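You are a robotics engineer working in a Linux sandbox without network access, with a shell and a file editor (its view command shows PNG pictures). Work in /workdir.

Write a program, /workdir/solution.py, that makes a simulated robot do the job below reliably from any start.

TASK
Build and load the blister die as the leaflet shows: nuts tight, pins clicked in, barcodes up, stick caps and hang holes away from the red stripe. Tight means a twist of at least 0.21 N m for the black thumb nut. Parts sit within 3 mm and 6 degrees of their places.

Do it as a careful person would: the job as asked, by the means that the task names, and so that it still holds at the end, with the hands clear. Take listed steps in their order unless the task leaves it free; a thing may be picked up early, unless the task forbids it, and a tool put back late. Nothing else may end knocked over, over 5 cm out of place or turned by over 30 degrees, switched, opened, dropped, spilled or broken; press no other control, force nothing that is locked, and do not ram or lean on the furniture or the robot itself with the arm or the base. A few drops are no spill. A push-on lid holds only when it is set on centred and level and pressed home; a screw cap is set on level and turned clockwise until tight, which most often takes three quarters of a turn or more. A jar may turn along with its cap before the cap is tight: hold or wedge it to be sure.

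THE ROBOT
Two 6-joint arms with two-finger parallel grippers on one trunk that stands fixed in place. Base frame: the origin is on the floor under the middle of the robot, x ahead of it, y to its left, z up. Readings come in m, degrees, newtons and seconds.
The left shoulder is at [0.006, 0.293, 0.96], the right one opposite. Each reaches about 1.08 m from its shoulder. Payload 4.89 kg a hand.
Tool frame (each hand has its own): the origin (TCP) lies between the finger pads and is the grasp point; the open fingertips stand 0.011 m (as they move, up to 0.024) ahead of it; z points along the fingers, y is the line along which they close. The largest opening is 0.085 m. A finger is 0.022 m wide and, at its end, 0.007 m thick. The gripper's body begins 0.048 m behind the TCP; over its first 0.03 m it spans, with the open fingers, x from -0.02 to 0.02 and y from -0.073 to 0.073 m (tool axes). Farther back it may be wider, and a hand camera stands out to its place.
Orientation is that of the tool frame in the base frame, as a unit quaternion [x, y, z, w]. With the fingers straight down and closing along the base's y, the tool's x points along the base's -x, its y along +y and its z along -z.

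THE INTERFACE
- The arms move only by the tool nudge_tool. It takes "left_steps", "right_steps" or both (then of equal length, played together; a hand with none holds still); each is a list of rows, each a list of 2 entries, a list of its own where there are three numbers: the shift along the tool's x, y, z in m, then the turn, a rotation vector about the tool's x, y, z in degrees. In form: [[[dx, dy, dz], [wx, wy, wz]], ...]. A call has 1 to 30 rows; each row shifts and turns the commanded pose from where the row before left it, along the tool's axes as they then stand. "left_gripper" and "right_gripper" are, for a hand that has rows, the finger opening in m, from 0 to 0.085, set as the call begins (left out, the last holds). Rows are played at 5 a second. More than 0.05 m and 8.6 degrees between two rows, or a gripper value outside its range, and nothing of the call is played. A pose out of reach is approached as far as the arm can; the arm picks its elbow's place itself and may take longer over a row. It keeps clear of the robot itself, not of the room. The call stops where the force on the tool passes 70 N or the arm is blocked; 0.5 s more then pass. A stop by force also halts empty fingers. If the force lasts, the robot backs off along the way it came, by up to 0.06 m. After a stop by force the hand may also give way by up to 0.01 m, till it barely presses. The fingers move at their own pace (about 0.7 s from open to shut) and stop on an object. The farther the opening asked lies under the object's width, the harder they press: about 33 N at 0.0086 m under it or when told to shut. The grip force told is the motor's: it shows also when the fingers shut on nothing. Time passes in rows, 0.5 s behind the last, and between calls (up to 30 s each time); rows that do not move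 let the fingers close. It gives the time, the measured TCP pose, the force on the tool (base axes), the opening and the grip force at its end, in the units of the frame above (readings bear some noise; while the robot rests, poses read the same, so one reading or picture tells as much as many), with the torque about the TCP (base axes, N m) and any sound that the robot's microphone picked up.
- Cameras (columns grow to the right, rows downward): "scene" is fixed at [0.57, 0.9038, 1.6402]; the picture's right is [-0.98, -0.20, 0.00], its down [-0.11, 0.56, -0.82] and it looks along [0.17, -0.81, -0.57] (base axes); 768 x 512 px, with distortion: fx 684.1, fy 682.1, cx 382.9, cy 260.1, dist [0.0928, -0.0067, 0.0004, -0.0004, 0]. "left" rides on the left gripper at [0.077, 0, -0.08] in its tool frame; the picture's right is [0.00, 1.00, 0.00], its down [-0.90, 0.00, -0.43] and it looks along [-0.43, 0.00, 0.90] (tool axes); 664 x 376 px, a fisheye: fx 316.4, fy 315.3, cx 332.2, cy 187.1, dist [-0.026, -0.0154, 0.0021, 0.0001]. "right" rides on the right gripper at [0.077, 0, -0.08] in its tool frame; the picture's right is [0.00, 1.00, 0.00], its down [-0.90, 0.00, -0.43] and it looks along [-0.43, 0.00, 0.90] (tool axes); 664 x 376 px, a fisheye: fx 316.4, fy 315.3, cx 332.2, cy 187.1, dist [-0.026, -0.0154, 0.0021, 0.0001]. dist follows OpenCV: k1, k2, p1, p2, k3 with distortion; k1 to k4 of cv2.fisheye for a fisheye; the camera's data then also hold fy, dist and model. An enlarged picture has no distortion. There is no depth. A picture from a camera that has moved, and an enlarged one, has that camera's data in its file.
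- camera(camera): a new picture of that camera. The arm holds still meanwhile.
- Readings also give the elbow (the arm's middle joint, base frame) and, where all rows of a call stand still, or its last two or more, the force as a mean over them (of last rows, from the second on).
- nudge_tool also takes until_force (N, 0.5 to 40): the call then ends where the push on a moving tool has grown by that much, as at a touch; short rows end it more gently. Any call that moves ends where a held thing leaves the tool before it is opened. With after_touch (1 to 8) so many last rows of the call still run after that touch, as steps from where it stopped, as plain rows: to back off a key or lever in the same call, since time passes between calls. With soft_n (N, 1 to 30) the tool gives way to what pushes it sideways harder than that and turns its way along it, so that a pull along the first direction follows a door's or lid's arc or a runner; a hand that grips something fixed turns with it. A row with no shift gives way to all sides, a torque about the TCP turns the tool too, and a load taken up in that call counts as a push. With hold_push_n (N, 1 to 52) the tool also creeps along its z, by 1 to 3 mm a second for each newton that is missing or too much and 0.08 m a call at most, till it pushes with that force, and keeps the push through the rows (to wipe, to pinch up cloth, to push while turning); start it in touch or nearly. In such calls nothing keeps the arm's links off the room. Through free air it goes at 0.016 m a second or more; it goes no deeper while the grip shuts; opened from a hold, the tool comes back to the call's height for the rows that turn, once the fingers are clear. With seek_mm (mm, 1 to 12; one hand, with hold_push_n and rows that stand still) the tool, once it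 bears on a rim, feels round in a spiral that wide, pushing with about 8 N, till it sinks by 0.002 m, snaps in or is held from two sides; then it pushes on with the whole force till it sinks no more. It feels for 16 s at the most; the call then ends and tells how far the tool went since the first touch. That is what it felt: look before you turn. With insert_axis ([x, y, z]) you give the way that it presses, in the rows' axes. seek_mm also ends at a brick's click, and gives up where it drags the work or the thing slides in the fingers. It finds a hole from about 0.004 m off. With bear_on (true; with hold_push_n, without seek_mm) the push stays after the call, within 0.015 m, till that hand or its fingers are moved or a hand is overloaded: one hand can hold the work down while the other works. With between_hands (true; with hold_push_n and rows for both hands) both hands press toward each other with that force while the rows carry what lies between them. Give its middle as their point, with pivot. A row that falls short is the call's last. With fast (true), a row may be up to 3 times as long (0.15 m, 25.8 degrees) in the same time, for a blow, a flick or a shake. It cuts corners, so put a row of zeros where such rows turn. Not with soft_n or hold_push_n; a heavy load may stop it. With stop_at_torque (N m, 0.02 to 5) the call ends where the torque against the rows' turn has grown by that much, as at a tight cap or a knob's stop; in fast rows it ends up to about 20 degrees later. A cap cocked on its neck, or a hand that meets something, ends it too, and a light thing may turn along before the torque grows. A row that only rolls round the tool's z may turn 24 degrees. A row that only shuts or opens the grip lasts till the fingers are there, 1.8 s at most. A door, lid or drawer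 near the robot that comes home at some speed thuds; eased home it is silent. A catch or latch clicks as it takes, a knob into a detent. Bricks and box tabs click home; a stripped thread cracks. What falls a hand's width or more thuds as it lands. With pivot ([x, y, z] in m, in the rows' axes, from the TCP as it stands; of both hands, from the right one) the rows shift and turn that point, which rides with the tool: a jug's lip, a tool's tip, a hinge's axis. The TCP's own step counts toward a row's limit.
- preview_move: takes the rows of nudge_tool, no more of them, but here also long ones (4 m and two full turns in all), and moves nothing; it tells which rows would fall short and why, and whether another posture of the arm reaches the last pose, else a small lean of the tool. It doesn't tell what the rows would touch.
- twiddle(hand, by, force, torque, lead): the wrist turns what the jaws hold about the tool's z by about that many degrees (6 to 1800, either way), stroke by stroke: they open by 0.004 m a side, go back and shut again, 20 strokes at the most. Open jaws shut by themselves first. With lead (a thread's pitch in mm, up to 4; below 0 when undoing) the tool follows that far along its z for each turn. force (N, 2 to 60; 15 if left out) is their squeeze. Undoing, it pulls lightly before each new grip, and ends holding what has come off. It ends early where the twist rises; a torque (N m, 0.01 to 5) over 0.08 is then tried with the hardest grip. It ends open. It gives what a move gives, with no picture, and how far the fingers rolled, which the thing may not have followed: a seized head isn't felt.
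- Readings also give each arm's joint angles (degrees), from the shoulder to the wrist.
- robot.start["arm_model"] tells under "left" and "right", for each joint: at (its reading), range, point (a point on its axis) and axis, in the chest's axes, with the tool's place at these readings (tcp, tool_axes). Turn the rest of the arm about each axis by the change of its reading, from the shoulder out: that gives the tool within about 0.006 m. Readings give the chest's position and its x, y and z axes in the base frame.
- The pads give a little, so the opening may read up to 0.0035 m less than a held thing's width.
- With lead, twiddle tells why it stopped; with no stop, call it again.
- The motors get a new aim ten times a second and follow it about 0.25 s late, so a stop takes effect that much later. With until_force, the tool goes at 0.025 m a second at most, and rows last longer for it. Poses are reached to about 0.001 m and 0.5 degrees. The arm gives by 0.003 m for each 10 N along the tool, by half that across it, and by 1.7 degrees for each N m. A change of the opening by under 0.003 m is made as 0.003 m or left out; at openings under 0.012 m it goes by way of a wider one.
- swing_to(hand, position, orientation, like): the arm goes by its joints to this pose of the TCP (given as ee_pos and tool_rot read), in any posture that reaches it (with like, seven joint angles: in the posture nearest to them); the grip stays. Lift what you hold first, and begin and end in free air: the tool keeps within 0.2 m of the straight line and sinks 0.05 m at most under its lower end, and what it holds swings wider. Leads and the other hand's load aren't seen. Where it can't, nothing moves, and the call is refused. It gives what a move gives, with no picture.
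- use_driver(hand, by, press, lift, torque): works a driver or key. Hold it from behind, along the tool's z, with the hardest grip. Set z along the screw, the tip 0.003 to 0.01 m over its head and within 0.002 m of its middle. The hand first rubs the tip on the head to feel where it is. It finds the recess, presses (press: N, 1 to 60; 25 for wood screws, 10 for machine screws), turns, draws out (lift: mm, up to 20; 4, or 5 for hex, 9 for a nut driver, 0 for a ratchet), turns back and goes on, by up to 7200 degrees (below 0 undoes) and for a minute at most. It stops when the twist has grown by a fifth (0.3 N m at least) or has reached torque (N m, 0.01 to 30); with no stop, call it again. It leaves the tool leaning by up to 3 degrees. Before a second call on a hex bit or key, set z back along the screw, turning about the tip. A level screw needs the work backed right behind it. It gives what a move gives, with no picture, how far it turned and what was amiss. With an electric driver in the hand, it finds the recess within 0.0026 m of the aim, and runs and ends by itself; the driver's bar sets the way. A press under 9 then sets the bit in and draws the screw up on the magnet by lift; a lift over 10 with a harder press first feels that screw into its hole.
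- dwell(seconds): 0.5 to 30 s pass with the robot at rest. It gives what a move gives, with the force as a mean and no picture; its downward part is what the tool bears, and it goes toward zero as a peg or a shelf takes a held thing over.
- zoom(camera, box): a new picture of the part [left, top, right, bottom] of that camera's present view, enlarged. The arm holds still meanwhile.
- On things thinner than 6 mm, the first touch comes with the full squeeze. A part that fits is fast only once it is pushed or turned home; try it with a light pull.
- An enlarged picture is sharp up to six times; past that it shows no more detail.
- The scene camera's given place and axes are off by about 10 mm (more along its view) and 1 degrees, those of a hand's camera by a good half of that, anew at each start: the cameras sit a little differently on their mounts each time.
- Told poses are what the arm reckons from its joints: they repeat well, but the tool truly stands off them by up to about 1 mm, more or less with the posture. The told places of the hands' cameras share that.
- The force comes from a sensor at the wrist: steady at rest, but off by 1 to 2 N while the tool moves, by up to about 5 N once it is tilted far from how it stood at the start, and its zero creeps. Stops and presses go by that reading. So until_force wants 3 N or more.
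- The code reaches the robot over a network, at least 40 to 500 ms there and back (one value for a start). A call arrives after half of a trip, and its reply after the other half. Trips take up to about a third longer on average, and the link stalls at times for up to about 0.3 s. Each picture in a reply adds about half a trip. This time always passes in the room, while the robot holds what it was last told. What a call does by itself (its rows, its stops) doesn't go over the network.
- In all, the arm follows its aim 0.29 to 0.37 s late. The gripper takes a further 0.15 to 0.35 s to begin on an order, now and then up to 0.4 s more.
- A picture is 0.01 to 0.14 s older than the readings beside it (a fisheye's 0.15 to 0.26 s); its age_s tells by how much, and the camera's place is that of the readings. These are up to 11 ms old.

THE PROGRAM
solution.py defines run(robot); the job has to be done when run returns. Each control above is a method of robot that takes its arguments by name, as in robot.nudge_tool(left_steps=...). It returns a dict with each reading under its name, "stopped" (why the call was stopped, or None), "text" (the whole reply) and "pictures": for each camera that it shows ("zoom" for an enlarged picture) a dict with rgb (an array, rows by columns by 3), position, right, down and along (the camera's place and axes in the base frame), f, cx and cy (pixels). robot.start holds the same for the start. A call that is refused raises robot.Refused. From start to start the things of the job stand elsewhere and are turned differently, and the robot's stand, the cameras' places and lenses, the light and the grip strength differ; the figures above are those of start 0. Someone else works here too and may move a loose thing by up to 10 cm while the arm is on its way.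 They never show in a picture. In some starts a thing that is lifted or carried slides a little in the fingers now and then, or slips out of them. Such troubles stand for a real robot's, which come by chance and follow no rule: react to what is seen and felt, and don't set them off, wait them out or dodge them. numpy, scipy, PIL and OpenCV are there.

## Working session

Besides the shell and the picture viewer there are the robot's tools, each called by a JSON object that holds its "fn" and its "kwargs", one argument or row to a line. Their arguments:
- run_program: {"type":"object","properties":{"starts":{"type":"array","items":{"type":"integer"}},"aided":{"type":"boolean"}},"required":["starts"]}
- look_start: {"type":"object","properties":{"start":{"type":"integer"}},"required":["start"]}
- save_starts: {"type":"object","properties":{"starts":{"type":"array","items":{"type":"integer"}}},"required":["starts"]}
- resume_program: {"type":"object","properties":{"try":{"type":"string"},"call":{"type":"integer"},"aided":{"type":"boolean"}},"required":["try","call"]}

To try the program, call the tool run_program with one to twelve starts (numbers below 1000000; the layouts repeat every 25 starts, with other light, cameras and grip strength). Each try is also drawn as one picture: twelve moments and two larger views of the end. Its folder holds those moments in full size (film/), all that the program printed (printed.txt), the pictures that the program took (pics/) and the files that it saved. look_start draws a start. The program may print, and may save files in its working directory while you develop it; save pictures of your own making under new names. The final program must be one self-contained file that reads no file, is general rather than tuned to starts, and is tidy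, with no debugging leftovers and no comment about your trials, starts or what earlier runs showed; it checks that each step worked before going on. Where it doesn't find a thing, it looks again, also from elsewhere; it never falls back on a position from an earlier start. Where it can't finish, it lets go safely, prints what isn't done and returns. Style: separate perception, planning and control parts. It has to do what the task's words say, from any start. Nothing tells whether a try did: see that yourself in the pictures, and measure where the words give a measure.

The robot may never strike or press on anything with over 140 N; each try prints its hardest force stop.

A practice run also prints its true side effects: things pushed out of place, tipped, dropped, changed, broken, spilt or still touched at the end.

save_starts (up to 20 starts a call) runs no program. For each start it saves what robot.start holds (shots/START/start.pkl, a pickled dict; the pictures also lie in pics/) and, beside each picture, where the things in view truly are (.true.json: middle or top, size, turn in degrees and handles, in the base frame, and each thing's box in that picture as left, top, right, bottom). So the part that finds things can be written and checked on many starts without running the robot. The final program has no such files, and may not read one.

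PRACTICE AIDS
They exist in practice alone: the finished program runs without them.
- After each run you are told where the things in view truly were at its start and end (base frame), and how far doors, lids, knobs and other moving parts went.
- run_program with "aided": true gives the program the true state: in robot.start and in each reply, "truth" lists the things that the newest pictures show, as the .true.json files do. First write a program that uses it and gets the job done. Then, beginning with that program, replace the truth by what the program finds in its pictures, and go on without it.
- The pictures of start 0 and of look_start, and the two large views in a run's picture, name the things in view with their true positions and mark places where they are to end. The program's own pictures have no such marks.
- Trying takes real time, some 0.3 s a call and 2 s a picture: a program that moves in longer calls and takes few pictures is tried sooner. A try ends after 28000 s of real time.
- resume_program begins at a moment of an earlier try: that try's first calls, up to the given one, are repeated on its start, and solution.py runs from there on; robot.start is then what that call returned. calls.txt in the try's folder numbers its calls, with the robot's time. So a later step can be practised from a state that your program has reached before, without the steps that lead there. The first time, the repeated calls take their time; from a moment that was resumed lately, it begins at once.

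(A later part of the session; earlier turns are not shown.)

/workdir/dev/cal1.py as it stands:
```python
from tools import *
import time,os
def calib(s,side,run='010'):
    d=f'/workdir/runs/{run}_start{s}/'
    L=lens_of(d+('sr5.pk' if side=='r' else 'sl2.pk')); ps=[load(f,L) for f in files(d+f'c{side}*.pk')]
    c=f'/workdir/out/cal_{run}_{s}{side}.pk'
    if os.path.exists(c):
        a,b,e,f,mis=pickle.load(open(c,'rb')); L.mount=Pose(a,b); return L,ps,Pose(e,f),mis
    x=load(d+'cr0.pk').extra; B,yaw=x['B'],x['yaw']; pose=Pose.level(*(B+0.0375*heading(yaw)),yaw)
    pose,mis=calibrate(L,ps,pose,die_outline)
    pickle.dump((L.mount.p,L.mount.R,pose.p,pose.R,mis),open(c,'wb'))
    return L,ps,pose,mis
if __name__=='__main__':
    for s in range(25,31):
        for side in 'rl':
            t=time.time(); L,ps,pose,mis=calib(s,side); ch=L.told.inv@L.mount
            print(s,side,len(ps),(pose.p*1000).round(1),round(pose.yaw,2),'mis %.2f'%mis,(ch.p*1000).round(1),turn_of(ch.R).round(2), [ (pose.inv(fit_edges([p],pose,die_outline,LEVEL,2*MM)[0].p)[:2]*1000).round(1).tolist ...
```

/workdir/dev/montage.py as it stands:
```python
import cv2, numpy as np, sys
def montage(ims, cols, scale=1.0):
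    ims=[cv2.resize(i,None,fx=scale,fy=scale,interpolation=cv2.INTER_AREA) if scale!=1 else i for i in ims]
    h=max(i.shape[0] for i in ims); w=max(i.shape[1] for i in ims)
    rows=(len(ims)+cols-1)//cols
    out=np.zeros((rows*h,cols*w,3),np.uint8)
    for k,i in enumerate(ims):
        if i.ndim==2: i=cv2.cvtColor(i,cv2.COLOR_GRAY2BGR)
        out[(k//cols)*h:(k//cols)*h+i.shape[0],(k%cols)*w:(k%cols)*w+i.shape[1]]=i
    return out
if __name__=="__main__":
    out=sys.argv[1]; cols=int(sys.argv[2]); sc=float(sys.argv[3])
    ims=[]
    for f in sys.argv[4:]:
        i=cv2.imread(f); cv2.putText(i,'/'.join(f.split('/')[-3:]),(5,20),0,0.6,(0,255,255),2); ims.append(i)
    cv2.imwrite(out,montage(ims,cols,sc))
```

```bash
cd /workdir/dev; cat exp/dbg.py exp/m1.py exp/m2.py exp/m3.py; cat st.py show.py pl1.py; ls /workdir /workdir/runs | head -80
```

```text
import pickle, time
np.set_printoptions(precision=4, suppress=True, linewidth=200)
def keep(pic, name, **extra):
    ok, buf = cv2.imencode('.jpg', pic.rgb[..., ::-1], [cv2.IMWRITE_JPEG_QUALITY, 98, cv2.IMWRITE_JPEG_SAMPLING_FACTOR, cv2.IMWRITE_JPEG_SAMPLING_FACTOR_444])
    pickle.dump(dict(png=buf, f=pic.f, centre=pic.centre, tool=(pic.tool.p, pic.tool.R), told=(pic.lens.told.p, pic.lens.told.R), mount=(pic.lens.mount.p, pic.lens.mount.R), gains=pic.lens.gains, opening=pic.opening, **extra), open(name + '.pk', 'wb'))
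    return pic
def extra_text(arm):
    return [l for l in arm.reply['text'].split('\n') if l.strip() and not l.startswith(('time', 'left', 'right', 'chest', 'truth'))]
def state(arm, tag='', ref=None):
    ref = ref or arm.aim
    d = (arm.pose.p - ref.p)*1000
    print(f"{tag} t={arm.reply['time']} d={d.round(1)} r={turn_of(arm.pose.R@ref.R.T).round(1)} w={arm.opening*1000:.1f} g={arm.read('finger_force')} F={arm.force} T={arm.read('ft_torque')}", extra_text(arm) or '')
KINDS={k.name:k for k in LOOSE_KINDS+[STANDING_PIN]}
def dump_state(b, name='state'):
    W=b.world; P=lambda p:(p.p,p.R); S=lambda s:(s.middles,s.axes,s.halves)
    d=dict(die=P(W.die), parts=[(p.kind.name,P(p.pose),p.grain,p.state) for p in W.parts], fixtures=[S(s) for s in W.fixtures], backdrop=S(W.backdrop),
           lens={a.side:(P(a.lens.mount),P(a.lens.told),a.lens.gains) for a in (b.right,b.left)}, arm=b.arm.side, time=max(b.right.reply["time"],b.left.reply["time"]))
    pickle.dump(d,open(name+'.st','wb'))
def load_state(b, path):
    d=pickle.load(open(path,'rb')); W=b.world=World(Pose(*d['die']))
    W.parts=[Part(KINDS[n],Pose(*p),g,s) for n,p,g,s in d['parts']]; W.fixtures=[Solid(*s) for s in d['fixtures']]; W.backdrop=Solid(*d['backdrop'])
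    for a in (b.right,b.left):
        m,t,g=d['lens'][a.side]; a.lens.mount,a.lens.told,a.lens.gains=Pose(*m),Pose(*t),g
    b.arm=getattr(b,d['arm'])
_look=Arm.look; _n=[0]; TAG=['p']
def _logged_look(self, points=None):
    p=_look(self,points); _n[0]+=1
    keep(p, f'{_n[0]:03d}_{self.side[0]}_{TAG[0]}'); return p
Arm.look=_logged_look
def resume_bench(robot, path):
    now=robot.start; base=pickle.load(open('/workdir/shots/0/start.pkl','rb'))
    robot.start=base; b=Bench(robot); robot.start=now
    for a in (b.right,b.left): a.reply=now; a.aim=a.pose
    load_state(b,path); return b
import glob
def find_state(robot):
    t=robot.start['time']
    for f in sorted(glob.glob('/workdir/runs/*/*.st'),reverse=True):
        d=pickle.load(open(f,'rb'))
        tt=d.get('time') or float(open(f.rsplit('/',1)[0]+'/calls.txt').read().split('\n')[-2].split()[1])
        if abs(tt-t)<0.051: print('state',f[14:]); return f
def begin(robot):
    if robot.start['time']<1:
        b=Bench(robot); b.survey(); b.use(b.right); dump_state(b,'survey'); return b
    return resume_bench(robot,find_state(robot))
def fmt(P): return f'{(P.p*1000).round(1)} {turn_of(P.R).round(1)}'
def inhand(b,tag):
    load,kind=b.load,b.load.part.kind; TAG[0]='hand_'+tag
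    p=b.close_look(kind,b.arm.aim@load.held); P0=p.tool@load.held; keep(p,f'{_n[0]:03d}_{b.arm.side[0]}_{TAG[0]}',kind=kind.name,pose=(P0.p,P0.R)); TAG[0]='p'
    for fr in (np.eye(6)[[0]],IN_THE_GRIP,ANY_WAY):
        P,sh=fit_edges([p],P0,kind.outline,fr,4*MM); print('  inhand',tag,fmt(P0.inv@P),round(sh,2))
def seen(b,kind,P0,tag,frs=(LEVEL,ANY_WAY)):
    TAG[0]='seen_'+tag; p=b.close_look(kind,P0); keep(p,f'{_n[0]:03d}_{b.arm.side[0]}_{TAG[0]}',kind=kind.name,pose=(P0.p,P0.R)); TAG[0]='p'
    for fr in frs:
        P,sh=fit_edges([p],P0,kind.outline,fr,4*MM); print('  seen',tag,fmt(P0.inv@P),round(sh,2))
def retry(f,*a):
    for i in range(6):
        try: return f(*a)
        except Trouble as t: print('trouble:',t)

def run(robot):
    b=begin(robot); W=b.world; R=b.right
    for kind,seat,entry in [(RISER,Pose.level(*(h+mm(0,0,24))),45*MM) for h in STUDS]+[(BOARD,Pose.level(0,0,0.034),21*MM)]:
        goal=b.fetch(kind,W.die@seat); state(R,'got '+kind.name); print('  held',fmt(b.load.grip.tool@b.load.held))
        tool=goal@b.load.held.inv
        b.travel(tool.raised(entry+20*MM)); inhand(b,kind.name[:3]); seen(b,DIE,W.die,'die',(LEVEL,))
        R.settle(tool.raised(entry+3*MM)); state(R,'settled',tool.raised(entry+3*MM))
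        for h in (entry-6*MM,12*MM,5*MM,-2*MM):
            left=R.feel_down(tool.raised(h),8); state(R,f'down {h}',tool)
            if left>2*MM: break
        b.let_go(goal,'home'); seen(b,kind,goal,kind.name[:3])
    dump_state(b,'board')
    for h in STUDS:
        goal=b.fetch(NUT,W.die@Pose.level(*(h+mm(0,0,61)))); state(R,'got nut'); tool=goal@b.load.held.inv
        b.travel(tool.raised(20*MM)); inhand(b,'nut')
        R.settle(tool.raised(3*MM)); state(R,'settled',tool)
        R.feel_down(tool.raised(-11*MM),5); state(R,'down',tool)
        for i in range(2):
            R.twiddle(1800,lead=1.25,torque=0.3); state(R,'twiddle',tool)
        b.let_go(goal.raised(-11*MM),'home'); seen(b,NUT,goal.raised(-11*MM),'nut',(np.eye(6)[[2]],))
    dump_state(b,'nuts')

def run(robot):
    b=resume_bench(robot,'/workdir/runs/014_start39/on.st'); W=b.world; R=b.right
    def rollto(roll):
        return R.reach.solve(R.aim)[1]-roll
    def stroke(by,lead,step=23,**o):
        n=int(np.ceil(abs(by)/step)); a=R.aim
        return R.play([a@Pose(vec(0,0,lead*MM*by/360*k/n),spin(by*k/n)) for k in range(1,n+1)],**o)
    goal=W.die@Pose.level(*(STUDS[0]+mm(0,0,61))); ref=R.pose.raised(9.1*MM)
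    for i in range(5):
        R.set_fingers(0.034); stroke(rollto(150),0); R.set_fingers(0.026); state(R,'shut',ref)
        st=stroke(300,1.25,stop_at_torque=0.08); state(R,' turned',ref)
        if st: break
    R.play([],rest=3); state(R,'rest',ref)
    R.set_fingers(0.034); R.play([],rest=3); state(R,'open',ref); stroke(rollto(100),0); R.set_fingers(0.016); R.play([],rest=3); state(R,'shut',ref)
    for i in range(14):
        stroke(2,0,rest=3); print('  ',round(R.reach.solve(R.pose)[1],1),R.read('ft_torque')[2],R.force[2],extra_text(R))
        if abs(R.read('ft_torque')[2])>0.5: break
    R.set_fingers(0.034); R.move(R.aim.raised(0.06),rest=2)
    seen(b,NUT,goal.raised(-11*MM),'nut',(np.eye(6)[[2]],))

def run(robot):
    b=resume_bench(robot,'/workdir/runs/012_start39/board.st'); W=b.world; R=b.right
    for n,h in enumerate(RACK_HOLES[2:4]):
        seat=W.die@Pose(h,PIN_UPRIGHT.R)
        goal=retry(b.fetch,PIN,seat.raised(2*MM)).raised(-2*MM); state(R,'got pin'); inhand(b,'pin'); tool=goal@b.load.held.inv
        print('  tool',fmt(W.die.inv@tool),round(tool.lean),R.reach.solve(tool))
        b.travel(tool.raised(25*MM)); inhand(b,'pin'); seen(b,DIE,W.die,'die',(LEVEL,)); print(R.read('joint angles'))
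        R.settle(tool.raised(10.5*MM)); state(R,'settled',tool); inhand(b,'pin')
        R.feel_down(tool.raised(1*MM),3); state(R,'down',tool)
        part=b.load.part; b.let_go(W.die@Pose.level(*h),'loose'); part.kind=STANDING_PIN; seen(b,STANDING_PIN,part.pose,'racked',(SHIFT_LEVEL,np.eye(6)[:3]))
    dump_state(b,'racked')
    for h in PIN_HOLES[2:4]:
        goal=retry(b.fetch,STANDING_PIN,W.die@Pose.level(*(h+mm(0,0,34)))); state(R,'got pin'); inhand(b,'spin'); tool=goal@b.load.held.inv
        b.travel(tool.raised(25*MM)); inhand(b,'spin'); seen(b,BOARD,W.die.raised(0.034),'board',(LEVEL,))
        R.settle(tool.raised(10.5*MM)); state(R,'settled',tool)
        R.feel_down(tool.raised(-1*MM),4); state(R,'down',tool)
        for i in range(10):
            R.move(R.aim.raised(-1.2*MM),rest=3); state(R,' push',tool)
            if R.force[2]>40: break
        R.move(R.pose,rest=1)
        b.let_go(goal,'home'); seen(b,STANDING_PIN,goal,'home',(SHIFT_LEVEL,np.eye(6)[:3]))
    dump_state(b,'pins')
from ev1 import *
KINDS={k.name:k for k in LOOSE_KINDS+[STANDING_PIN]}
def load_world(path):
    d=pickle.load(open(path,'rb')); W=World(Pose(*d['die']))
    W.parts=[Part(KINDS[n],Pose(*p),g,s) for n,p,g,s in d['parts']]; W.fixtures=[Solid(*s) for s in d['fixtures']]; W.backdrop=Solid(*d['backdrop'])
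    lens={}
    for side,(m,t,g) in d['lens'].items():
        L=Lens.__new__(Lens); L.mount,L.told,L.gains=Pose(*m),Pose(*t),g; lens[side[0]]=L
    return W,lens
def pics_of(d,lens,pat='*'):
    return [load(f,lens[f.split('/')[-1][4]]) for f in sorted(glob.glob(f'{d}/[0-9][0-9][0-9]_{pat}.pk'))]
def crop(p,point,size=120,out=240):
    u,v=p.project(point); return cv2.resize(cv2.getRectSubPix(p.rgb,(size,size),(float(u),float(v))),(out,out),interpolation=cv2.INTER_CUBIC)
from st import *
import sys
# usage: show.py rundir cols scale pattern...
d='/workdir/runs/'+sys.argv[1]; ims=[]
for pat in sys.argv[4:]:
    for f in sorted(glob.glob(f'{d}/{pat}*.pk')):
        p=load(f); im=p.rgb.copy()
        if 'kind' in p.extra:
            k={**KINDS,'base plate':DIE}[p.extra['kind']]; im=draw(p,Pose(*p.extra['pose']),k.outline)
        im=cv2.resize(im,(664,664)); cv2.putText(im,f.split('/')[-1][:-3],(5,25),0,0.8,(255,255,255),2); ims.append(im)
sheet('a.png',ims,int(sys.argv[2]),float(sys.argv[3]))
from ev1 import *
import time,sys
START=pickle.load(open('/workdir/shots/0/start.pkl','rb'))
class A:
    def __init__(s,side): s.reach=Reach(START,side); s.side=side
R,L=A('right'),A('left')
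D=pickle.load(open('/workdir/out/dies.pk','rb')); D[0]=np.array([0.855,-0.2]); D[23]=np.array([0.805,-0.25])
def truth_world(s):
    p=np.round((D[s]-[0.005,0])/0.05)*0.05+[0.005,0]; W=World(Pose.level(*p,0.752))
    for k,P in truth_of(s):
        if k is BOARD: P=P@Pose.level(-0.006,0,0)
        if k.perch: P=P.at_height(W.heights(k)[0])
        W.parts.append(Part(k,P))
        if k.perch: W.fixtures.append(k.perch.at(P))
    wall = Solid.of((mm(0,-220,0), mm(200,220,300)))
    far=max([W.die.inv(q.solid.corners)[:,0].max() for q in W.parts if abs(W.die.inv(q.pose.p)[1])<0.2]+[0.16])+0.01
    W.backdrop=wall.at(W.die@Pose(vec(far,0,-0.012),turn(vec(0,18,0))))
    return W
SEATS=[(PIN,Pose(h,PIN_UPRIGHT.R)) for h in RACK_HOLES]+[(RISER,Pose.level(*(h+mm(0,0,24)))) for h in STUDS]+[(BOARD,Pose.level(0,0,0.034))]+[(NUT,Pose.level(*(h+mm(0,0,58)))) for h in STUDS[:1]]\
  +[(STANDING_PIN,Pose.level(*(h+mm(0,0,34)))) for h in PIN_HOLES]+[(BLISTER,Pose.level(*(h+mm(0,0,39)))) for h in NESTS]+[(STICK,Pose.level(*(h+mm(0,0,41)))) for h in NESTS]+[(CARD,Pose.level(*(h+mm(0,0,40)))) for h in NESTS]
if __name__=='__main__':
  for s in map(int,sys.argv[1:]):
    W=truth_world(s); out=[]; t0=time.time()
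    for kind,seat in SEATS:
        goal=W.die@seat
        if kind in(BLISTER,STICK,CARD): W.fixtures.append(Solid.of())
        tgt=site(R.reach,W,kind,goal)
        plans=[(plan_transfer(kind,site(R.reach,W,kind,p.pose,p),tgt),p) for p in W.loose(kind)]
        good=[x for x in plans if x[0]]
        if good: pl,p=min(good,key=lambda x:x[0].cost); out.append(f'{kind.name.split()[-1][:3]}{pl.cost:.1f}')
        else:
            for _,p in plans:
                t=time.time(); r=plan_relay([R,L],W,p,tgt)
                if r: out.append(f'{kind.name.split()[-1][:3]}[{r[0].side[0]}{r[1].cost:.1f} {time.time()-t:.0f}s]'); break
            else: out.append(f'{kind.name.split()[-1][:3]}[FAIL {(W.die.inv(p.pose.p)*1000).round()[:2]} {p.pose.yaw:.0f}]')
        p.pose=goal; p.state='home'
        if kind is PIN: p.kind=STANDING_PIN; p.pose=Pose(goal.p,np.eye(3)); p.state='loose'
        if kind in(BLISTER,STICK,CARD): p.pose=p.pose.raised(-0.004 if kind is not STICK else -0.024)
    print(s,W.die.p[:2],'%.0fs'%(time.time()-t0),' '.join(out),flush=True)
/workdir:
__pycache__
dev
out
pics
runs
shots
solution.py
start0

/workdir/runs:
003_start0
004_start0
005_start0
006_start0
007_start1
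007_start2
007_start3
008_start0
008_start3
009_start4
009_start7
010_start25
010_start26
010_start27
010_start28
010_start29
010_start30
011_start31
011_start32
011_start33
011_start35
011_start36
011_start39
011_start43
011_start48
012_start39
013_start39
014_start39
015_start39
016_start39
```

View /workdir/start0/pics/000_scene.png

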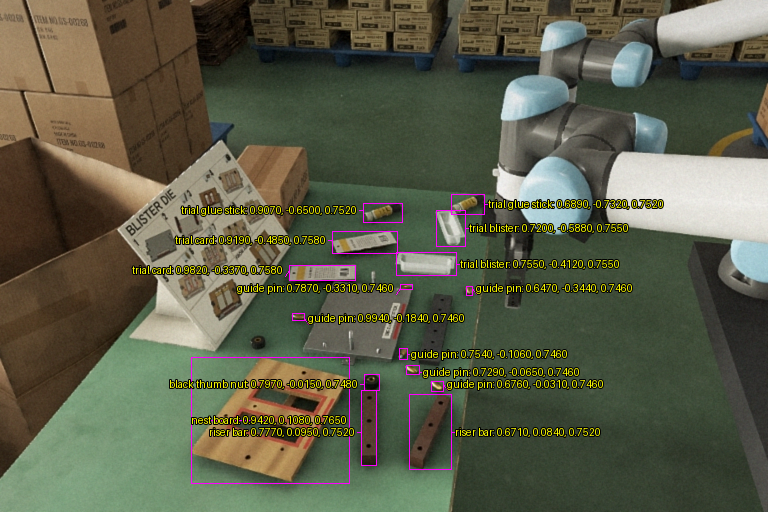

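```bash
cd /workdir; cat runs/016_start39/printed.txt | cut -c1-220 | tail -70; ls runs/016_start39; ls out | head -50; cat dev/ev1.py dev/tools.py
```

```text
  seen die [ 0.3 -0.4  0. ] [ 0.   0.  -0.1] 0.64
[20.3, 62.4, 0.0, 113.7, 243.0, 138.0, -162.4]
settled t=230.5 d=[ 0.4  0.7 10.7] r=[ 0.4 -0.3 -0.1] w=11.9 g=51.6 F=[ 3.7  1.5 -2.5] T=[-0.05, -0.08, -0.36] 
  inhand pin [0.5 0.  0. ] [0. 0. 0.] 1.0
  inhand pin [-2.1  0.  -1.4] [0. 4. 0.] 1.0
  inhand pin [0. 0. 0.] [0. 0. 0.] 0.0
down t=231.9 d=[0.6 0.5 1. ] r=[ 0.2 -0.3 -0. ] w=11.9 g=52.1 F=[ 3.6  1.2 -2.2] T=[-0.03, -0.06, -0.34] 
  seen racked [0. 0. 0.] [0. 0. 0.] 0.0
  seen racked [0. 0. 0.] [0. 0. 0.] 0.0
got pin t=258.7 d=[ 0.5 -0.8  0. ] r=[-0.1  0.4  0. ] w=11.9 g=51.8 F=[-0.3  0.8 -1. ] T=[-0.16, -0.03, 0.04] 
  inhand pin [0.7 0.  0. ] [0. 0. 0.] 1.0
  inhand pin [-1.5 -0.  -1.4] [-0.   0.5  0. ] 1.0
  inhand pin [0. 0. 0.] [0. 0. 0.] 0.0
  tool [-155.5   39.8   18.4] [ 83.7 -83.7  58.6] 70 (np.float64(0.6586523167874889), np.float64(35.05771016921587), np.float64(25.975207778902465))
  inhand pin [1.1 0.  0. ] [0. 0. 0.] 1.0
  inhand pin [-2.1  0.  -1.7] [0.  3.2 0. ] 0.94
  inhand pin [0. 0. 0.] [0. 0. 0.] 0.0
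  seen die [-0.6  1.8  0. ] [0.  0.  0.6] 0.69
[25.9, 55.9, 0.0, 72.7, 78.2, 147.8, -35.0]
settled t=272.0 d=[-0.8 -0.2 10.5] r=[-0.1  0.   0. ] w=11.9 g=52.0 F=[-0.1  2.2 -2.8] T=[-0.33, -0.02, 0.07] 
  inhand pin [0.9 0.  0. ] [0. 0. 0.] 1.0
  inhand pin [-1.  0. -1.] [0.  1.4 0. ] 1.0
  inhand pin [0. 0. 0.] [0. 0. 0.] 0.0
down t=273.4 d=[-0.7 -0.3  1. ] r=[-0.1  0.   0. ] w=11.9 g=51.9 F=[-1.2  2.3 -3.8] T=[-0.47, -0.09, 0.24] 
  seen racked [0. 0. 0.] [0. 0. 0.] 0.0
  seen racked [0. 0. 0.] [0. 0. 0.] 0.0
got pin t=294.9 d=[ 0.5  0.  -0.6] r=[ 0.3  0.1 -0.1] w=11.9 g=51.9 F=[ 0.7  0.5 -1.1] T=[-0.09, 0.11, -0.01] 
  inhand spin [-0.2  0.  -0. ] [0. 0. 0.] 0.92
  inhand spin [ 1.1  0.  -2.2] [ 0.   0.8 -0. ] 0.92
  inhand spin [0. 0. 0.] [0. 0. 0.] 0.0
  inhand spin [-0.3 -0.   0. ] [0. 0. 0.] 1.0
  inhand spin [ 0.8  0.  -1.8] [ 0.   1.2 -0. ] 1.0
  inhand spin [0. 0. 0.] [0. 0. 0.] 0.0
  seen board [-0.7 -0.1  0. ] [0.  0.  0.1] 0.9
settled t=302.8 d=[-1.   0.2 10.5] r=[-0.1  0.  -0.1] w=11.9 g=51.5 F=[ 0.1  0.7 -0.1] T=[-0.1, 0.05, -0.02] 
down t=304.1 d=[-0.6  0.2  7.4] r=[-0.1  0.  -0.1] w=11.9 g=52.3 F=[1.2 0.4 0.8] T=[-0.04, 0.22, 0.01] ["stopped in row 3 (right hand): the force on the tool changed by as much as was asked; the commanded pose now lies o
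 push t=305.7 d=[-0.6  0.2  7.5] r=[-0.1  0.  -0.1] w=11.9 g=52.1 F=[0.9 0.4 2.4] T=[-0.08, 0.18, 0.01] 
 push t=307.2 d=[-0.6  0.2  7.4] r=[-0.1  0.  -0.1] w=11.9 g=51.9 F=[0.5 0.3 4. ] T=[-0.08, 0.18, 0.0] 
 push t=308.8 d=[-0.6  0.2  6.9] r=[-0.1  0.  -0.1] w=11.9 g=52.0 F=[-0.3 -0.1  5.8] T=[-0.03, 0.17, 0.01] 
 push t=310.3 d=[-0.7  0.3  6.8] r=[-0.1 -0.1 -0.1] w=11.9 g=51.6 F=[-0.9 -0.3  8.1] T=[-0.01, 0.21, 0.0] 
 push t=311.9 d=[-0.7  0.3  6.6] r=[-0.1 -0.1 -0.1] w=11.9 g=51.8 F=[-1.7 -0.5  9.6] T=[0.01, 0.18, 0.0] 
 push t=313.4 d=[-0.7  0.3  6.4] r=[-0.1 -0.1 -0.1] w=11.9 g=52.0 F=[-2.4 -0.3 11.4] T=[-0.02, 0.17, 0.0] 
 push t=315.0 d=[-0.6  0.1  6.1] r=[-0.1 -0.1 -0.1] w=11.9 g=52.1 F=[-2.7 -0.4 13.3] T=[-0.02, 0.22, 0.0] 
 push t=316.5 d=[-0.5  0.1  6. ] r=[-0.1 -0.1 -0.1] w=11.9 g=51.9 F=[-3.  -0.6 15. ] T=[-0.02, 0.24, 0.0] 
 push t=318.1 d=[-0.3  0.1  5.7] r=[-0.1 -0.1 -0.1] w=11.9 g=51.4 F=[-3.  -0.5 17.1] T=[-0.04, 0.26, -0.01] 
 push t=319.6 d=[-0.2  0.3  4.6] r=[-0.1 -0.1 -0.1] w=11.9 g=52.3 F=[-3.3 -0.4 17. ] T=[-0.07, 0.28, 0.0] 
  seen home [2.2 0.3 0. ] [0. 0. 0.] 0.82
  seen home [-1.  -0.2  7.5] [0. 0. 0.] 0.97
got pin t=340.5 d=[-0.2 -0.   0. ] r=[-0.  -0.2 -0.1] w=11.9 g=51.9 F=[-0.5  0.9 -1.1] T=[-0.13, -0.04, -0.01] 
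  inhand spin [-0.5 -0.   0. ] [0. 0. 0.] 1.0
  inhand spin [ 1.1 -0.  -2.6] [ 0.   2.6 -0. ] 1.0
  inhand spin [0. 0. 0.] [0. 0. 0.] 0.0
  inhand spin [-0.4  0.   0. ] [0. 0. 0.] 1.0
  inhand spin [ 0.9  0.  -2.3] [-0.   2.2 -0. ] 1.0
  inhand spin [0. 0. 0.] [0. 0. 0.] 0.0
  seen board [-0.5 -0.5  0. ] [ 0.   0.  -0.1] 0.93
settled t=348.1 d=[ 0.3  0.  10.3] r=[ 0.5 -0.1 -0.1] w=11.9 g=52.2 F=[ 0.3  0.8 -0.6] T=[-0.11, 0.07, -0.03] 
down t=349.4 d=[0.5 0.  6.3] r=[ 0.3 -0.  -0.1] w=11.9 g=52.2 F=[-0.3  0.5 -0.4] T=[-0.09, -0.03, -0.02] ["stopped in row 3 (right hand): the force on the tool changed by as much as was asked; the commanded pose now lies
 push t=350.9 d=[-0.2  0.1  6.2] r=[ 0.5 -0.2 -0.1] w=11.9 g=51.3 F=[1.3 1.3 1.8] T=[-0.08, -0.02, -0.02] 
 push t=352.5 d=[-0.2  0.1  6.1] r=[ 0.5 -0.1 -0.1] w=11.9 g=51.9 F=[-0.1  0.9  3.7] T=[-0.1, 0.04, -0.02] 
 push t=354.1 d=[-0.1  0.1  5.8] r=[ 0.3 -0.1 -0.1] w=11.9 g=51.7 F=[-1.4  0.6  5.8] T=[-0.07, 0.0, -0.02] 
 push t=355.6 d=[ 0.2 -0.1  5.6] r=[ 0.3 -0.1 -0.1] w=11.9 g=51.6 F=[-1.8  0.7  8.3] T=[-0.11, 0.05, -0.02] 
 push t=357.2 d=[ 0.  -0.1  4.5] r=[ 0.3 -0.1 -0.1] w=11.9 g=51.9 F=[-1.5  0.7  8.9] T=[-0.1, 0.13, 0.0] 
 push t=358.7 d=[0. 0. 4.] r=[ 0.3 -0.1 -0.1] w=11.9 g=51.7 F=[-2.6  0.6 11.2] T=[-0.09, 0.12, 0.0] 
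 push t=360.3 d=[0.1 0.2 4.2] r=[ 0.3 -0.1 -0.1] w=11.9 g=52.0 F=[-2.6  0.6 11.8] T=[-0.09, 0.13, 0.0] 
 push t=361.8 d=[0.1 0.2 3.7] r=[ 0.3 -0.1 -0.1] w=11.9 g=51.9 F=[-3.   0.9 14. ] T=[-0.15, 0.18, -0.01] 
 push t=363.4 d=[ 0.   0.3 -0.2] r=[ 0.3 -0.1 -0.1] w=11.9 g=51.7 F=[-1.3  0.9  8.3] T=[-0.14, 0.08, -0.01] ['heard: snap']
 push t=364.9 d=[ 0.   0.3 -0.2] r=[ 0.3 -0.2 -0.1] w=11.9 g=51.5 F=[-2.   0.6 11.5] T=[-0.13, 0.09, -0.01] 
  seen home [-0.4 -0.1  0. ] [0. 0. 0.] 1.0
  seen home [-0.7 -0.1  0.6] [0. 0. 0.] 1.0
001_r_p.pk
002_r_p.pk
003_r_p.pk
004_r_p.pk
005_r_p.pk
006_r_hand_pin.pk
007_r_hand_pin.pk
008_r_seen_die.pk
009_r_hand_pin.pk
010_r_seen_racked.pk
011_r_p.pk
012_r_p.pk
013_r_hand_pin.pk
014_r_hand_pin.pk
015_r_seen_die.pk
016_r_hand_pin.pk
017_r_seen_racked.pk
018_r_p.pk
019_r_p.pk
020_r_hand_spin.pk
021_r_hand_spin.pk
022_r_seen_board.pk
023_r_seen_home.pk
024_r_p.pk
025_r_p.pk
026_r_hand_spin.pk
027_r_hand_spin.pk
028_r_seen_board.pk
029_r_seen_home.pk
calls.txt
film
film.png
pics
pins.st
printed.txt
racked.st
solution.py
a.png
b.png
cal010.pk
cal_010_25l.pk
cal_010_25r.pk
cal_010_26l.pk
cal_010_26r.pk
cal_010_27l.pk
cal_010_27r.pk
cal_010_28l.pk
cal_010_28r.pk
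cal_010_29l.pk
cal_010_29r.pk
cal_010_30l.pk
cal_010_30r.pk
dies.pk
leaf.png
m1.png
m2.png
m3.png
survey.png
world25.pk
world26.pk
world27.pk
world28.pk
world29.pk
world30.pk
from cal1 import *
KN={'nest board':BOARD,'riser bar':RISER,'trial blister':BLISTER,'trial glue stick':STICK,'trial card':CARD,'guide pin':PIN,'black thumb nut':NUT}
import collections
def truth_of(s):
    out=[]
    for t in things(s):
        k=KN[t['name']]; out.append((k,Pose.level(*t['centre'][:2],TABLE+k.height,t['yaw']+(0 if k is PIN else 90))@Pose.level(-0.0055*(k is PIN),0,0)))
    return out
ims=[]
def snap(p,k,P):
    if k is BLISTER: return
    u,v=p.project(P.p); size=60 if k.small else 400
    im=cv2.resize(cv2.getRectSubPix(p.rgb,(size,size),(float(u),float(v))),(250,250),interpolation=cv2.INTER_CUBIC)
    for e in k.outline(P.inv(p.pose.p)):
        for q in (p.project(P(e.points))-(u,v))*250/size+124.5: cv2.circle(im,tuple((q*16).astype(int)),12,(0,255,255),-1,cv2.LINE_AA,4)
    ims.append(im)
if __name__=='__main__':
  lib.GOOD_SHARE=0.35
  stat=collections.defaultdict(list); tt=collections.Counter()
  for s in range(25,31):
    T=truth_of(s)
    for side,pat in (('r','sr*'),('l','sl*'),('r','h_*')):
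        L,_,die,_=calib(s,side)
        def allowed(p): q=die.inv(p); return -0.25<q[0]<0.21 and -0.65<q[1]<0.55
        for f in files(f'/workdir/runs/010_start{s}/{pat}.pk'):
            p=load(f,L)
            for k in LOOSE_KINDS:
                t0=time.time(); F=find_parts(p,k,TABLE+k.height,allowed); tt[k.name]+=time.time()-t0; tt['n']+=1/7
                mine=[P for kk,P in T if kk is k]; hit=set()
                for pose,sh in F:
                    o=mm(5.5*(k is PIN),0,0); d=[np.linalg.norm(pose(o)-P(o)) for P in mine]; i=int(np.argmin(d)) if d else -1
                    if d and d[i]<0.012:
                        hit.add(i); dy=wrap(pose.yaw-mine[i].yaw,k.period) if k.period else 0
                        stat[k.name,'true'].append(sh)
                        if sh>0.6 and abs(dy)>12 and abs(abs(dy)-90)>12: print('yaw',f[14:],k.name,round(dy),round(sh,2)); snap(p,k,pose)
                    elif k is NUT and sh>0.6: stat[k.name,'other'].append(sh)
                    else:
                        stat[k.name,'false'].append(sh)
                        if sh>0.62: print('false',f[14:],k.name,pose.p,round(sh,2)); snap(p,k,pose)
                for i,P in enumerate(mine):
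                    if i not in hit and in_sight(p,k,P)>0.97 and np.linalg.norm(P.p-p.pose.p)<0.5: print('miss',f[14:],k.name,P.p,p.project(P.p).round()); stat[k.name,'miss'].append(0)
  for k in sorted(stat): print(k,len(stat[k]),np.percentile(stat[k],[0,5,25,50,100]).round(2))
  print({k:round(v/tt['n'],2) for k,v in tt.items()})
  if ims: sheet('a.png',ims,6)
import sys, pickle, glob, json, re, cv2, numpy as np
sys.path.insert(0,'/workdir/dev')
import lib
from lib import *
from montage import montage
np.set_printoptions(precision=4, suppress=True, linewidth=200)
class FakeLens: pass
def load(path, lens=None):
    d=pickle.load(open(path,'rb'))
    p=Picture.__new__(Picture)
    p.rgb=np.ascontiguousarray(cv2.imdecode(d['png'],1)[...,::-1]); p.f=d['f']; p.centre=d['centre']; p.tool=Pose(*d['tool']); p.opening=d['opening']
    if lens is None:
        lens=FakeLens(); lens.gains=d.get('gains',np.ones(3,np.float32)); lens.told=Pose(*d['told']); lens.mount=Pose(*d['mount'])
    p.lens=lens; p.cache={}; p.extra=d
    return p
def things(s):
    seen={}
    for c in ('scene','left','right'):
        for t in json.load(open(f'/workdir/shots/{s%25}/pics/000_{c}.true.json'))['things']:
            seen[(t['name'],tuple(t['centre']))]=t
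    return list(seen.values())
def ortho(pic,x0,x1,y0,y1,z,res):
    xs=np.arange(x1,x0,-res); ys=np.arange(y1,y0,-res)
    X,Y=np.meshgrid(xs,ys,indexing='ij')
    uv=pic.project(np.stack([X,Y,np.full_like(X,z)],-1)).astype(np.float32)
    return cv2.remap(pic.rgb,uv[...,0],uv[...,1],cv2.INTER_LINEAR)
def save(name,rgb): cv2.imwrite('/workdir/out/'+name,rgb[...,::-1] if rgb.ndim==3 else rgb)

def draw(pic,pose,outline,im=None,mask=True):
    im=pic.rgb.copy() if im is None else im
    for e in outline(pose.inv(pic.pose.p)):
        uv=pic.project(pose(e.points))
        for (u,v),s in zip(uv,pic.shows(uv)):
            cv2.circle(im,(int(u*16),int(v*16)),12,(0,255,255) if s else (255,0,255),-1,cv2.LINE_AA,4)
    return im
def ortho_at(pic,pose,x0,x1,y0,y1,z,res):
    xs=np.arange(x1,x0,-res); ys=np.arange(y1,y0,-res)
    X,Y=np.meshgrid(xs,ys,indexing='ij')
    uv=pic.project(pose(np.stack([X,Y,np.full_like(X,z)],-1))).astype(np.float32)
    return cv2.remap(pic.rgb,uv[...,0],uv[...,1],cv2.INTER_CUBIC)
def group(pattern):
    fs=sorted(glob.glob(pattern),key=lambda f:[int(x) for x in re.findall(r'\d+',f)]); ps=[load(fs[0])]
    return ps+[load(f,ps[0].lens) for f in fs[1:]]
def sheet(name,ims,cols,scale=1):
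    ims=[cv2.resize(i,None,fx=scale,fy=scale,interpolation=cv2.INTER_AREA) for i in ims]
    h,w=ims[0].shape[:2]; ims=[cv2.resize(i,(w,h)) for i in ims]
    while len(ims)%cols: ims.append(ims[0]*0)
    save(name,np.vstack([np.hstack(ims[i:i+cols]) for i in range(0,len(ims),cols)]))
def lens_of(path):
    d=pickle.load(open(path,'rb')); L=Lens.__new__(Lens); L.told=Pose(*d['told']); L.mount=Pose(*d['mount']); L.gains=np.ones(3,np.float32)
    L.balance(load(path,L)); return L
def files(pattern): return sorted(glob.glob(pattern),key=lambda f:[int(x) for x in re.findall(r'\d+',f)])
def residuals(pics_poses,outline,width=1.5*MM):
    """per edge group: list of (model point, outward, signed residual mm (found edge further outward = +))"""
    out={}
    for p,pose in pics_poses:
        for k,e in enumerate(outline(pose.inv(p.pose.p))):
            for sel in np.array_split(np.arange(len(e.points)),1):
                m=match_edges(p,pose,[e],width)
                if not m.found.any(): continue
                pts=m.points[m.found]; idx=[np.argmin(np.linalg.norm(e.points-q,axis=1)) for q in pts]
                o=e.outward[idx]; o=o/np.linalg.norm(o,axis=1,keepdims=True)
                gain=((p.project(pose(pts+1e-4*o))-p.project(pose(pts)))*m.normals[m.found]).sum(1)/0.1
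                out.setdefault(k,[]).append(np.c_[pts*1000,o,-m.misses(pose)/gain])
    return {k:np.vstack(v) for k,v in out.items()}
```

```bash
cd /workdir; cat dev/exp/grip1.py; for d in runs/008_start0 runs/009_start4; do echo $d; cut -c1-200 $d/printed.txt | head -40; ls $d; done
```

```text
def find(robot,name,near):
    T=[t for t in robot.camera(camera='right')['truth'] if t['name']==name]
    t=min(T,key=lambda t:np.linalg.norm(np.array(t['centre'])[:2]-near[:2])); return t
def run(robot):
    R = Arm(robot, 'right')
    T=robot.start['truth']
    hard = robot.start['left_ee_pos'][1]>0.05
    for name,W,top,widths in (('trial card',0.058,0.758,(0.0577,0.057) if not hard else (0.056,0.0)),('trial blister',0.05,0.771,(0.0495,0.048) if not hard else (0.046,0.0))):
        things=sorted({tuple(t['centre']):t for t in T if t['name']==name}.values(),key=lambda t:t['centre'][0])
        for t,w in zip(things,widths):
            yaw=wrap(t['yaw']+90,180); c=vec(*t['centre'][:2],top-0.004)
            for tilt in (0,10,20,25):
                G=hand_pose(c,yaw,tilt).backed(fingertip(W))
                if R.reach.margin(G.raised(0.04))>0.003: break
            R.move(R.aim.at_height(0.88),G.at_height(0.88),G.raised(0.04),opening=W+0.014)
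            R.move(G,speed=0.04,rest=1); state(R,f'{name} {w} tilt {tilt}')
            R.play([],opening=w,rest=6); state(R,'closed')
            R.move(G.raised(0.04),speed=0.05,rest=3); state(R,'lifted')
            print('   truth',{k:v for k,v in find(robot,name,c).items() if k not in('box','name')})
            keep(R.look(),f'{name}{w}')
            R.move(G.raised(0.001),speed=0.04,rest=1)
            R.play([],opening=W+0.014,rest=4)
            R.move(G.raised(0.05),speed=0.1)
    R.move(R.aim.at_height(0.9))
runs/008_start0
stripe [0.858  0.1229] [0.0053 0.1195] -8.143366996188547
skip 80 0 0.23
skip 80 0 0.33
skip 140 0 0.3
skip -80 0 0.23
skip -80 0 0.33
skip -160 0 0.3
stripe [ 0.7811 -0.1984] [0.0054 0.1132] 0.04728376563119241
touch 0.085 t=72.5 p=[ 861.9 -198.4  762.6] d=[0. 0. 0.] dr=[0. 0. 0.] w=0.0853 g=0.2 F=[-0.6 -0.2  1.1] T=[0.03, -0.09, 0.02] stop=stopped in row 27 (right hand): the force on the tool changed by as 
   >> ["stopped in row 27 (right hand): the force on the tool changed by as much as was asked; the commanded pose now lies on the row's line, as far along as the tool got"]
touch 0.058 t=80.5 p=[ 860.9 -198.8  771.1] d=[0. 0. 0.] dr=[0. 0. 0.] w=0.0583 g=0.0 F=[-0.2  0.1  0.4] T=[-0.02, 0.0, 0.03] stop=stopped in row 19 (right hand): the force on the tool changed by as m
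   >> ["stopped in row 19 (right hand): the force on the tool changed by as much as was asked; the commanded pose now lies on the row's line, as far along as the tool got"]
touch 0.03 t=87.3 p=[ 860.8 -198.6  775.2] d=[0. 0. 0.] dr=[0. 0. 0.] w=0.0302 g=0.0 F=[-0.1  0.4  0.1] T=[-0.06, -0.01, 0.03] stop=stopped in row 13 (right hand): the force on the tool changed by as 
   >> ["stopped in row 13 (right hand): the force on the tool changed by as much as was asked; the commanded pose now lies on the row's line, as far along as the tool got"]
touch 0.012 t=94.3 p=[ 861.3 -197.8  776. ] d=[0. 0. 0.] dr=[0. 0. 0.] w=0.0122 g=0.1 F=[-0.4  0.2  0.1] T=[-0.03, -0.03, 0.01] stop=stopped in row 14 (right hand): the force on the tool changed by as
   >> ["stopped in row 14 (right hand): the force on the tool changed by as much as was asked; the commanded pose now lies on the row's line, as far along as the tool got"]
touch 0 t=101.2 p=[ 861.3 -197.9  775.6] d=[0. 0. 0.] dr=[0. 0. 0.] w=0.0 g=24.0 F=[-0.3  0.5  0.6] T=[-0.07, -0.02, 0.01] stop=stopped in row 14 (right hand): the force on the tool changed by as much
   >> ["stopped in row 14 (right hand): the force on the tool changed by as much as was asked; the commanded pose now lies on the row's line, as far along as the tool got"]
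calls.txt
cl0.pk
cl1.pk
cl2.pk
cr0.pk
cr1.pk
cr10.pk
cr2.pk
cr3.pk
cr4.pk
cr5.pk
cr6.pk
cr7.pk
cr8.pk
cr9.pk
film
film.png
pics
printed.txt
sl.pk
solution.py
sr.pk
runs/009_start4
trial card 0.056 tilt 0 t=5.6 p=[ 878.4 -624.7  772.8] w=0.0724 g=0.1 F=[-0.2 -0.5  0.2] T=[0.07, -0.03, 0.0]
closed t=7.8 p=[ 878.5 -624.7  773.1] w=0.058 g=4.8 F=[ 0.1 -0.6  0.4] T=[0.09, -0.01, 0.01]
lifted t=10.1 p=[ 878.5 -624.5  812.7] w=0.058 g=4.7 F=[-0.3 -0.7 -1.4] T=[0.11, -0.04, 0.0]
   truth {'centre': [0.879, -0.625, 0.798], 'size': [0.058, 0.15, 0.001], 'yaw': -81.0, 'tilt': 0, 'foot_top_z': [0.798, 0.799]}
trial card 0.0 tilt 0 t=19.7 p=[ 895.6 -498.8  771.9] w=0.0724 g=0.0 F=[ 0.  -0.5 -0.1] T=[0.08, -0.01, 0.0]
closed t=22.1 p=[ 895.6 -498.8  772.3] w=0.058 g=39.6 F=[-0.2 -0.4 -0.2] T=[0.07, -0.02, -0.01]
lifted t=24.4 p=[ 895.5 -498.7  811.9] w=0.058 g=40.2 F=[-0.8 -0.5 -0.4] T=[0.05, -0.11, -0.01]
   truth {'centre': [0.896, -0.499, 0.798], 'size': [0.058, 0.15, 0.001], 'yaw': -93.0, 'tilt': 1, 'foot_top_z': [0.798, 0.799]}
trial blister 0.046 tilt 0 t=34.4 p=[ 668.7 -423.9  786.7] w=0.0644 g=0.0 F=[-0.2  0.  -0.4] T=[-0.01, -0.03, 0.0]
closed t=37.0 p=[ 668.7 -424.   787.2] w=0.0461 g=3.2 F=[-0.4  0.  -0.1] T=[-0.01, -0.03, 0.0]
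lifted t=39.3 p=[ 668.3 -424.1  826.3] w=0.0461 g=3.4 F=[-0.2 -0.2 -0.8] T=[0.03, -0.03, -0.01]
   truth {'centre': [0.669, -0.425, 0.795], 'size': [0.05, 0.134, 0.031], 'yaw': 84.0, 'tilt': 0, 'foot_top_z': [0.779, 0.81]}
trial blister 0.0 tilt 0 t=48.7 p=[ 702.3 -557.7  786.5] w=0.0641 g=0.0 F=[-0.1 -0.4 -0.3] T=[0.06, -0.01, -0.01]
closed t=51.8 p=[ 702.7 -557.4  787.8] w=0.038 g=35.6 F=[-1.3  0.5  5.7] T=[0.07, 0.23, -0.02]
   >> ['heard: crack']
lifted t=54.0 p=[ 702.7 -558.3  826.6] w=0.038 g=36.1 F=[-0.5 -0.1 -0.8] T=[0.01, -0.08, -0.01]
   truth {'centre': [0.704, -0.559, 0.794], 'size': [0.05, 0.134, 0.031], 'yaw': -90.0, 'tilt': 0, 'foot_top_z': [0.778, 0.81]}
calls.txt
film
film.png
pics
printed.txt
solution.py
trial blister0.0.pk
trial blister0.046.pk
trial card0.0.pk
trial card0.056.pk
```

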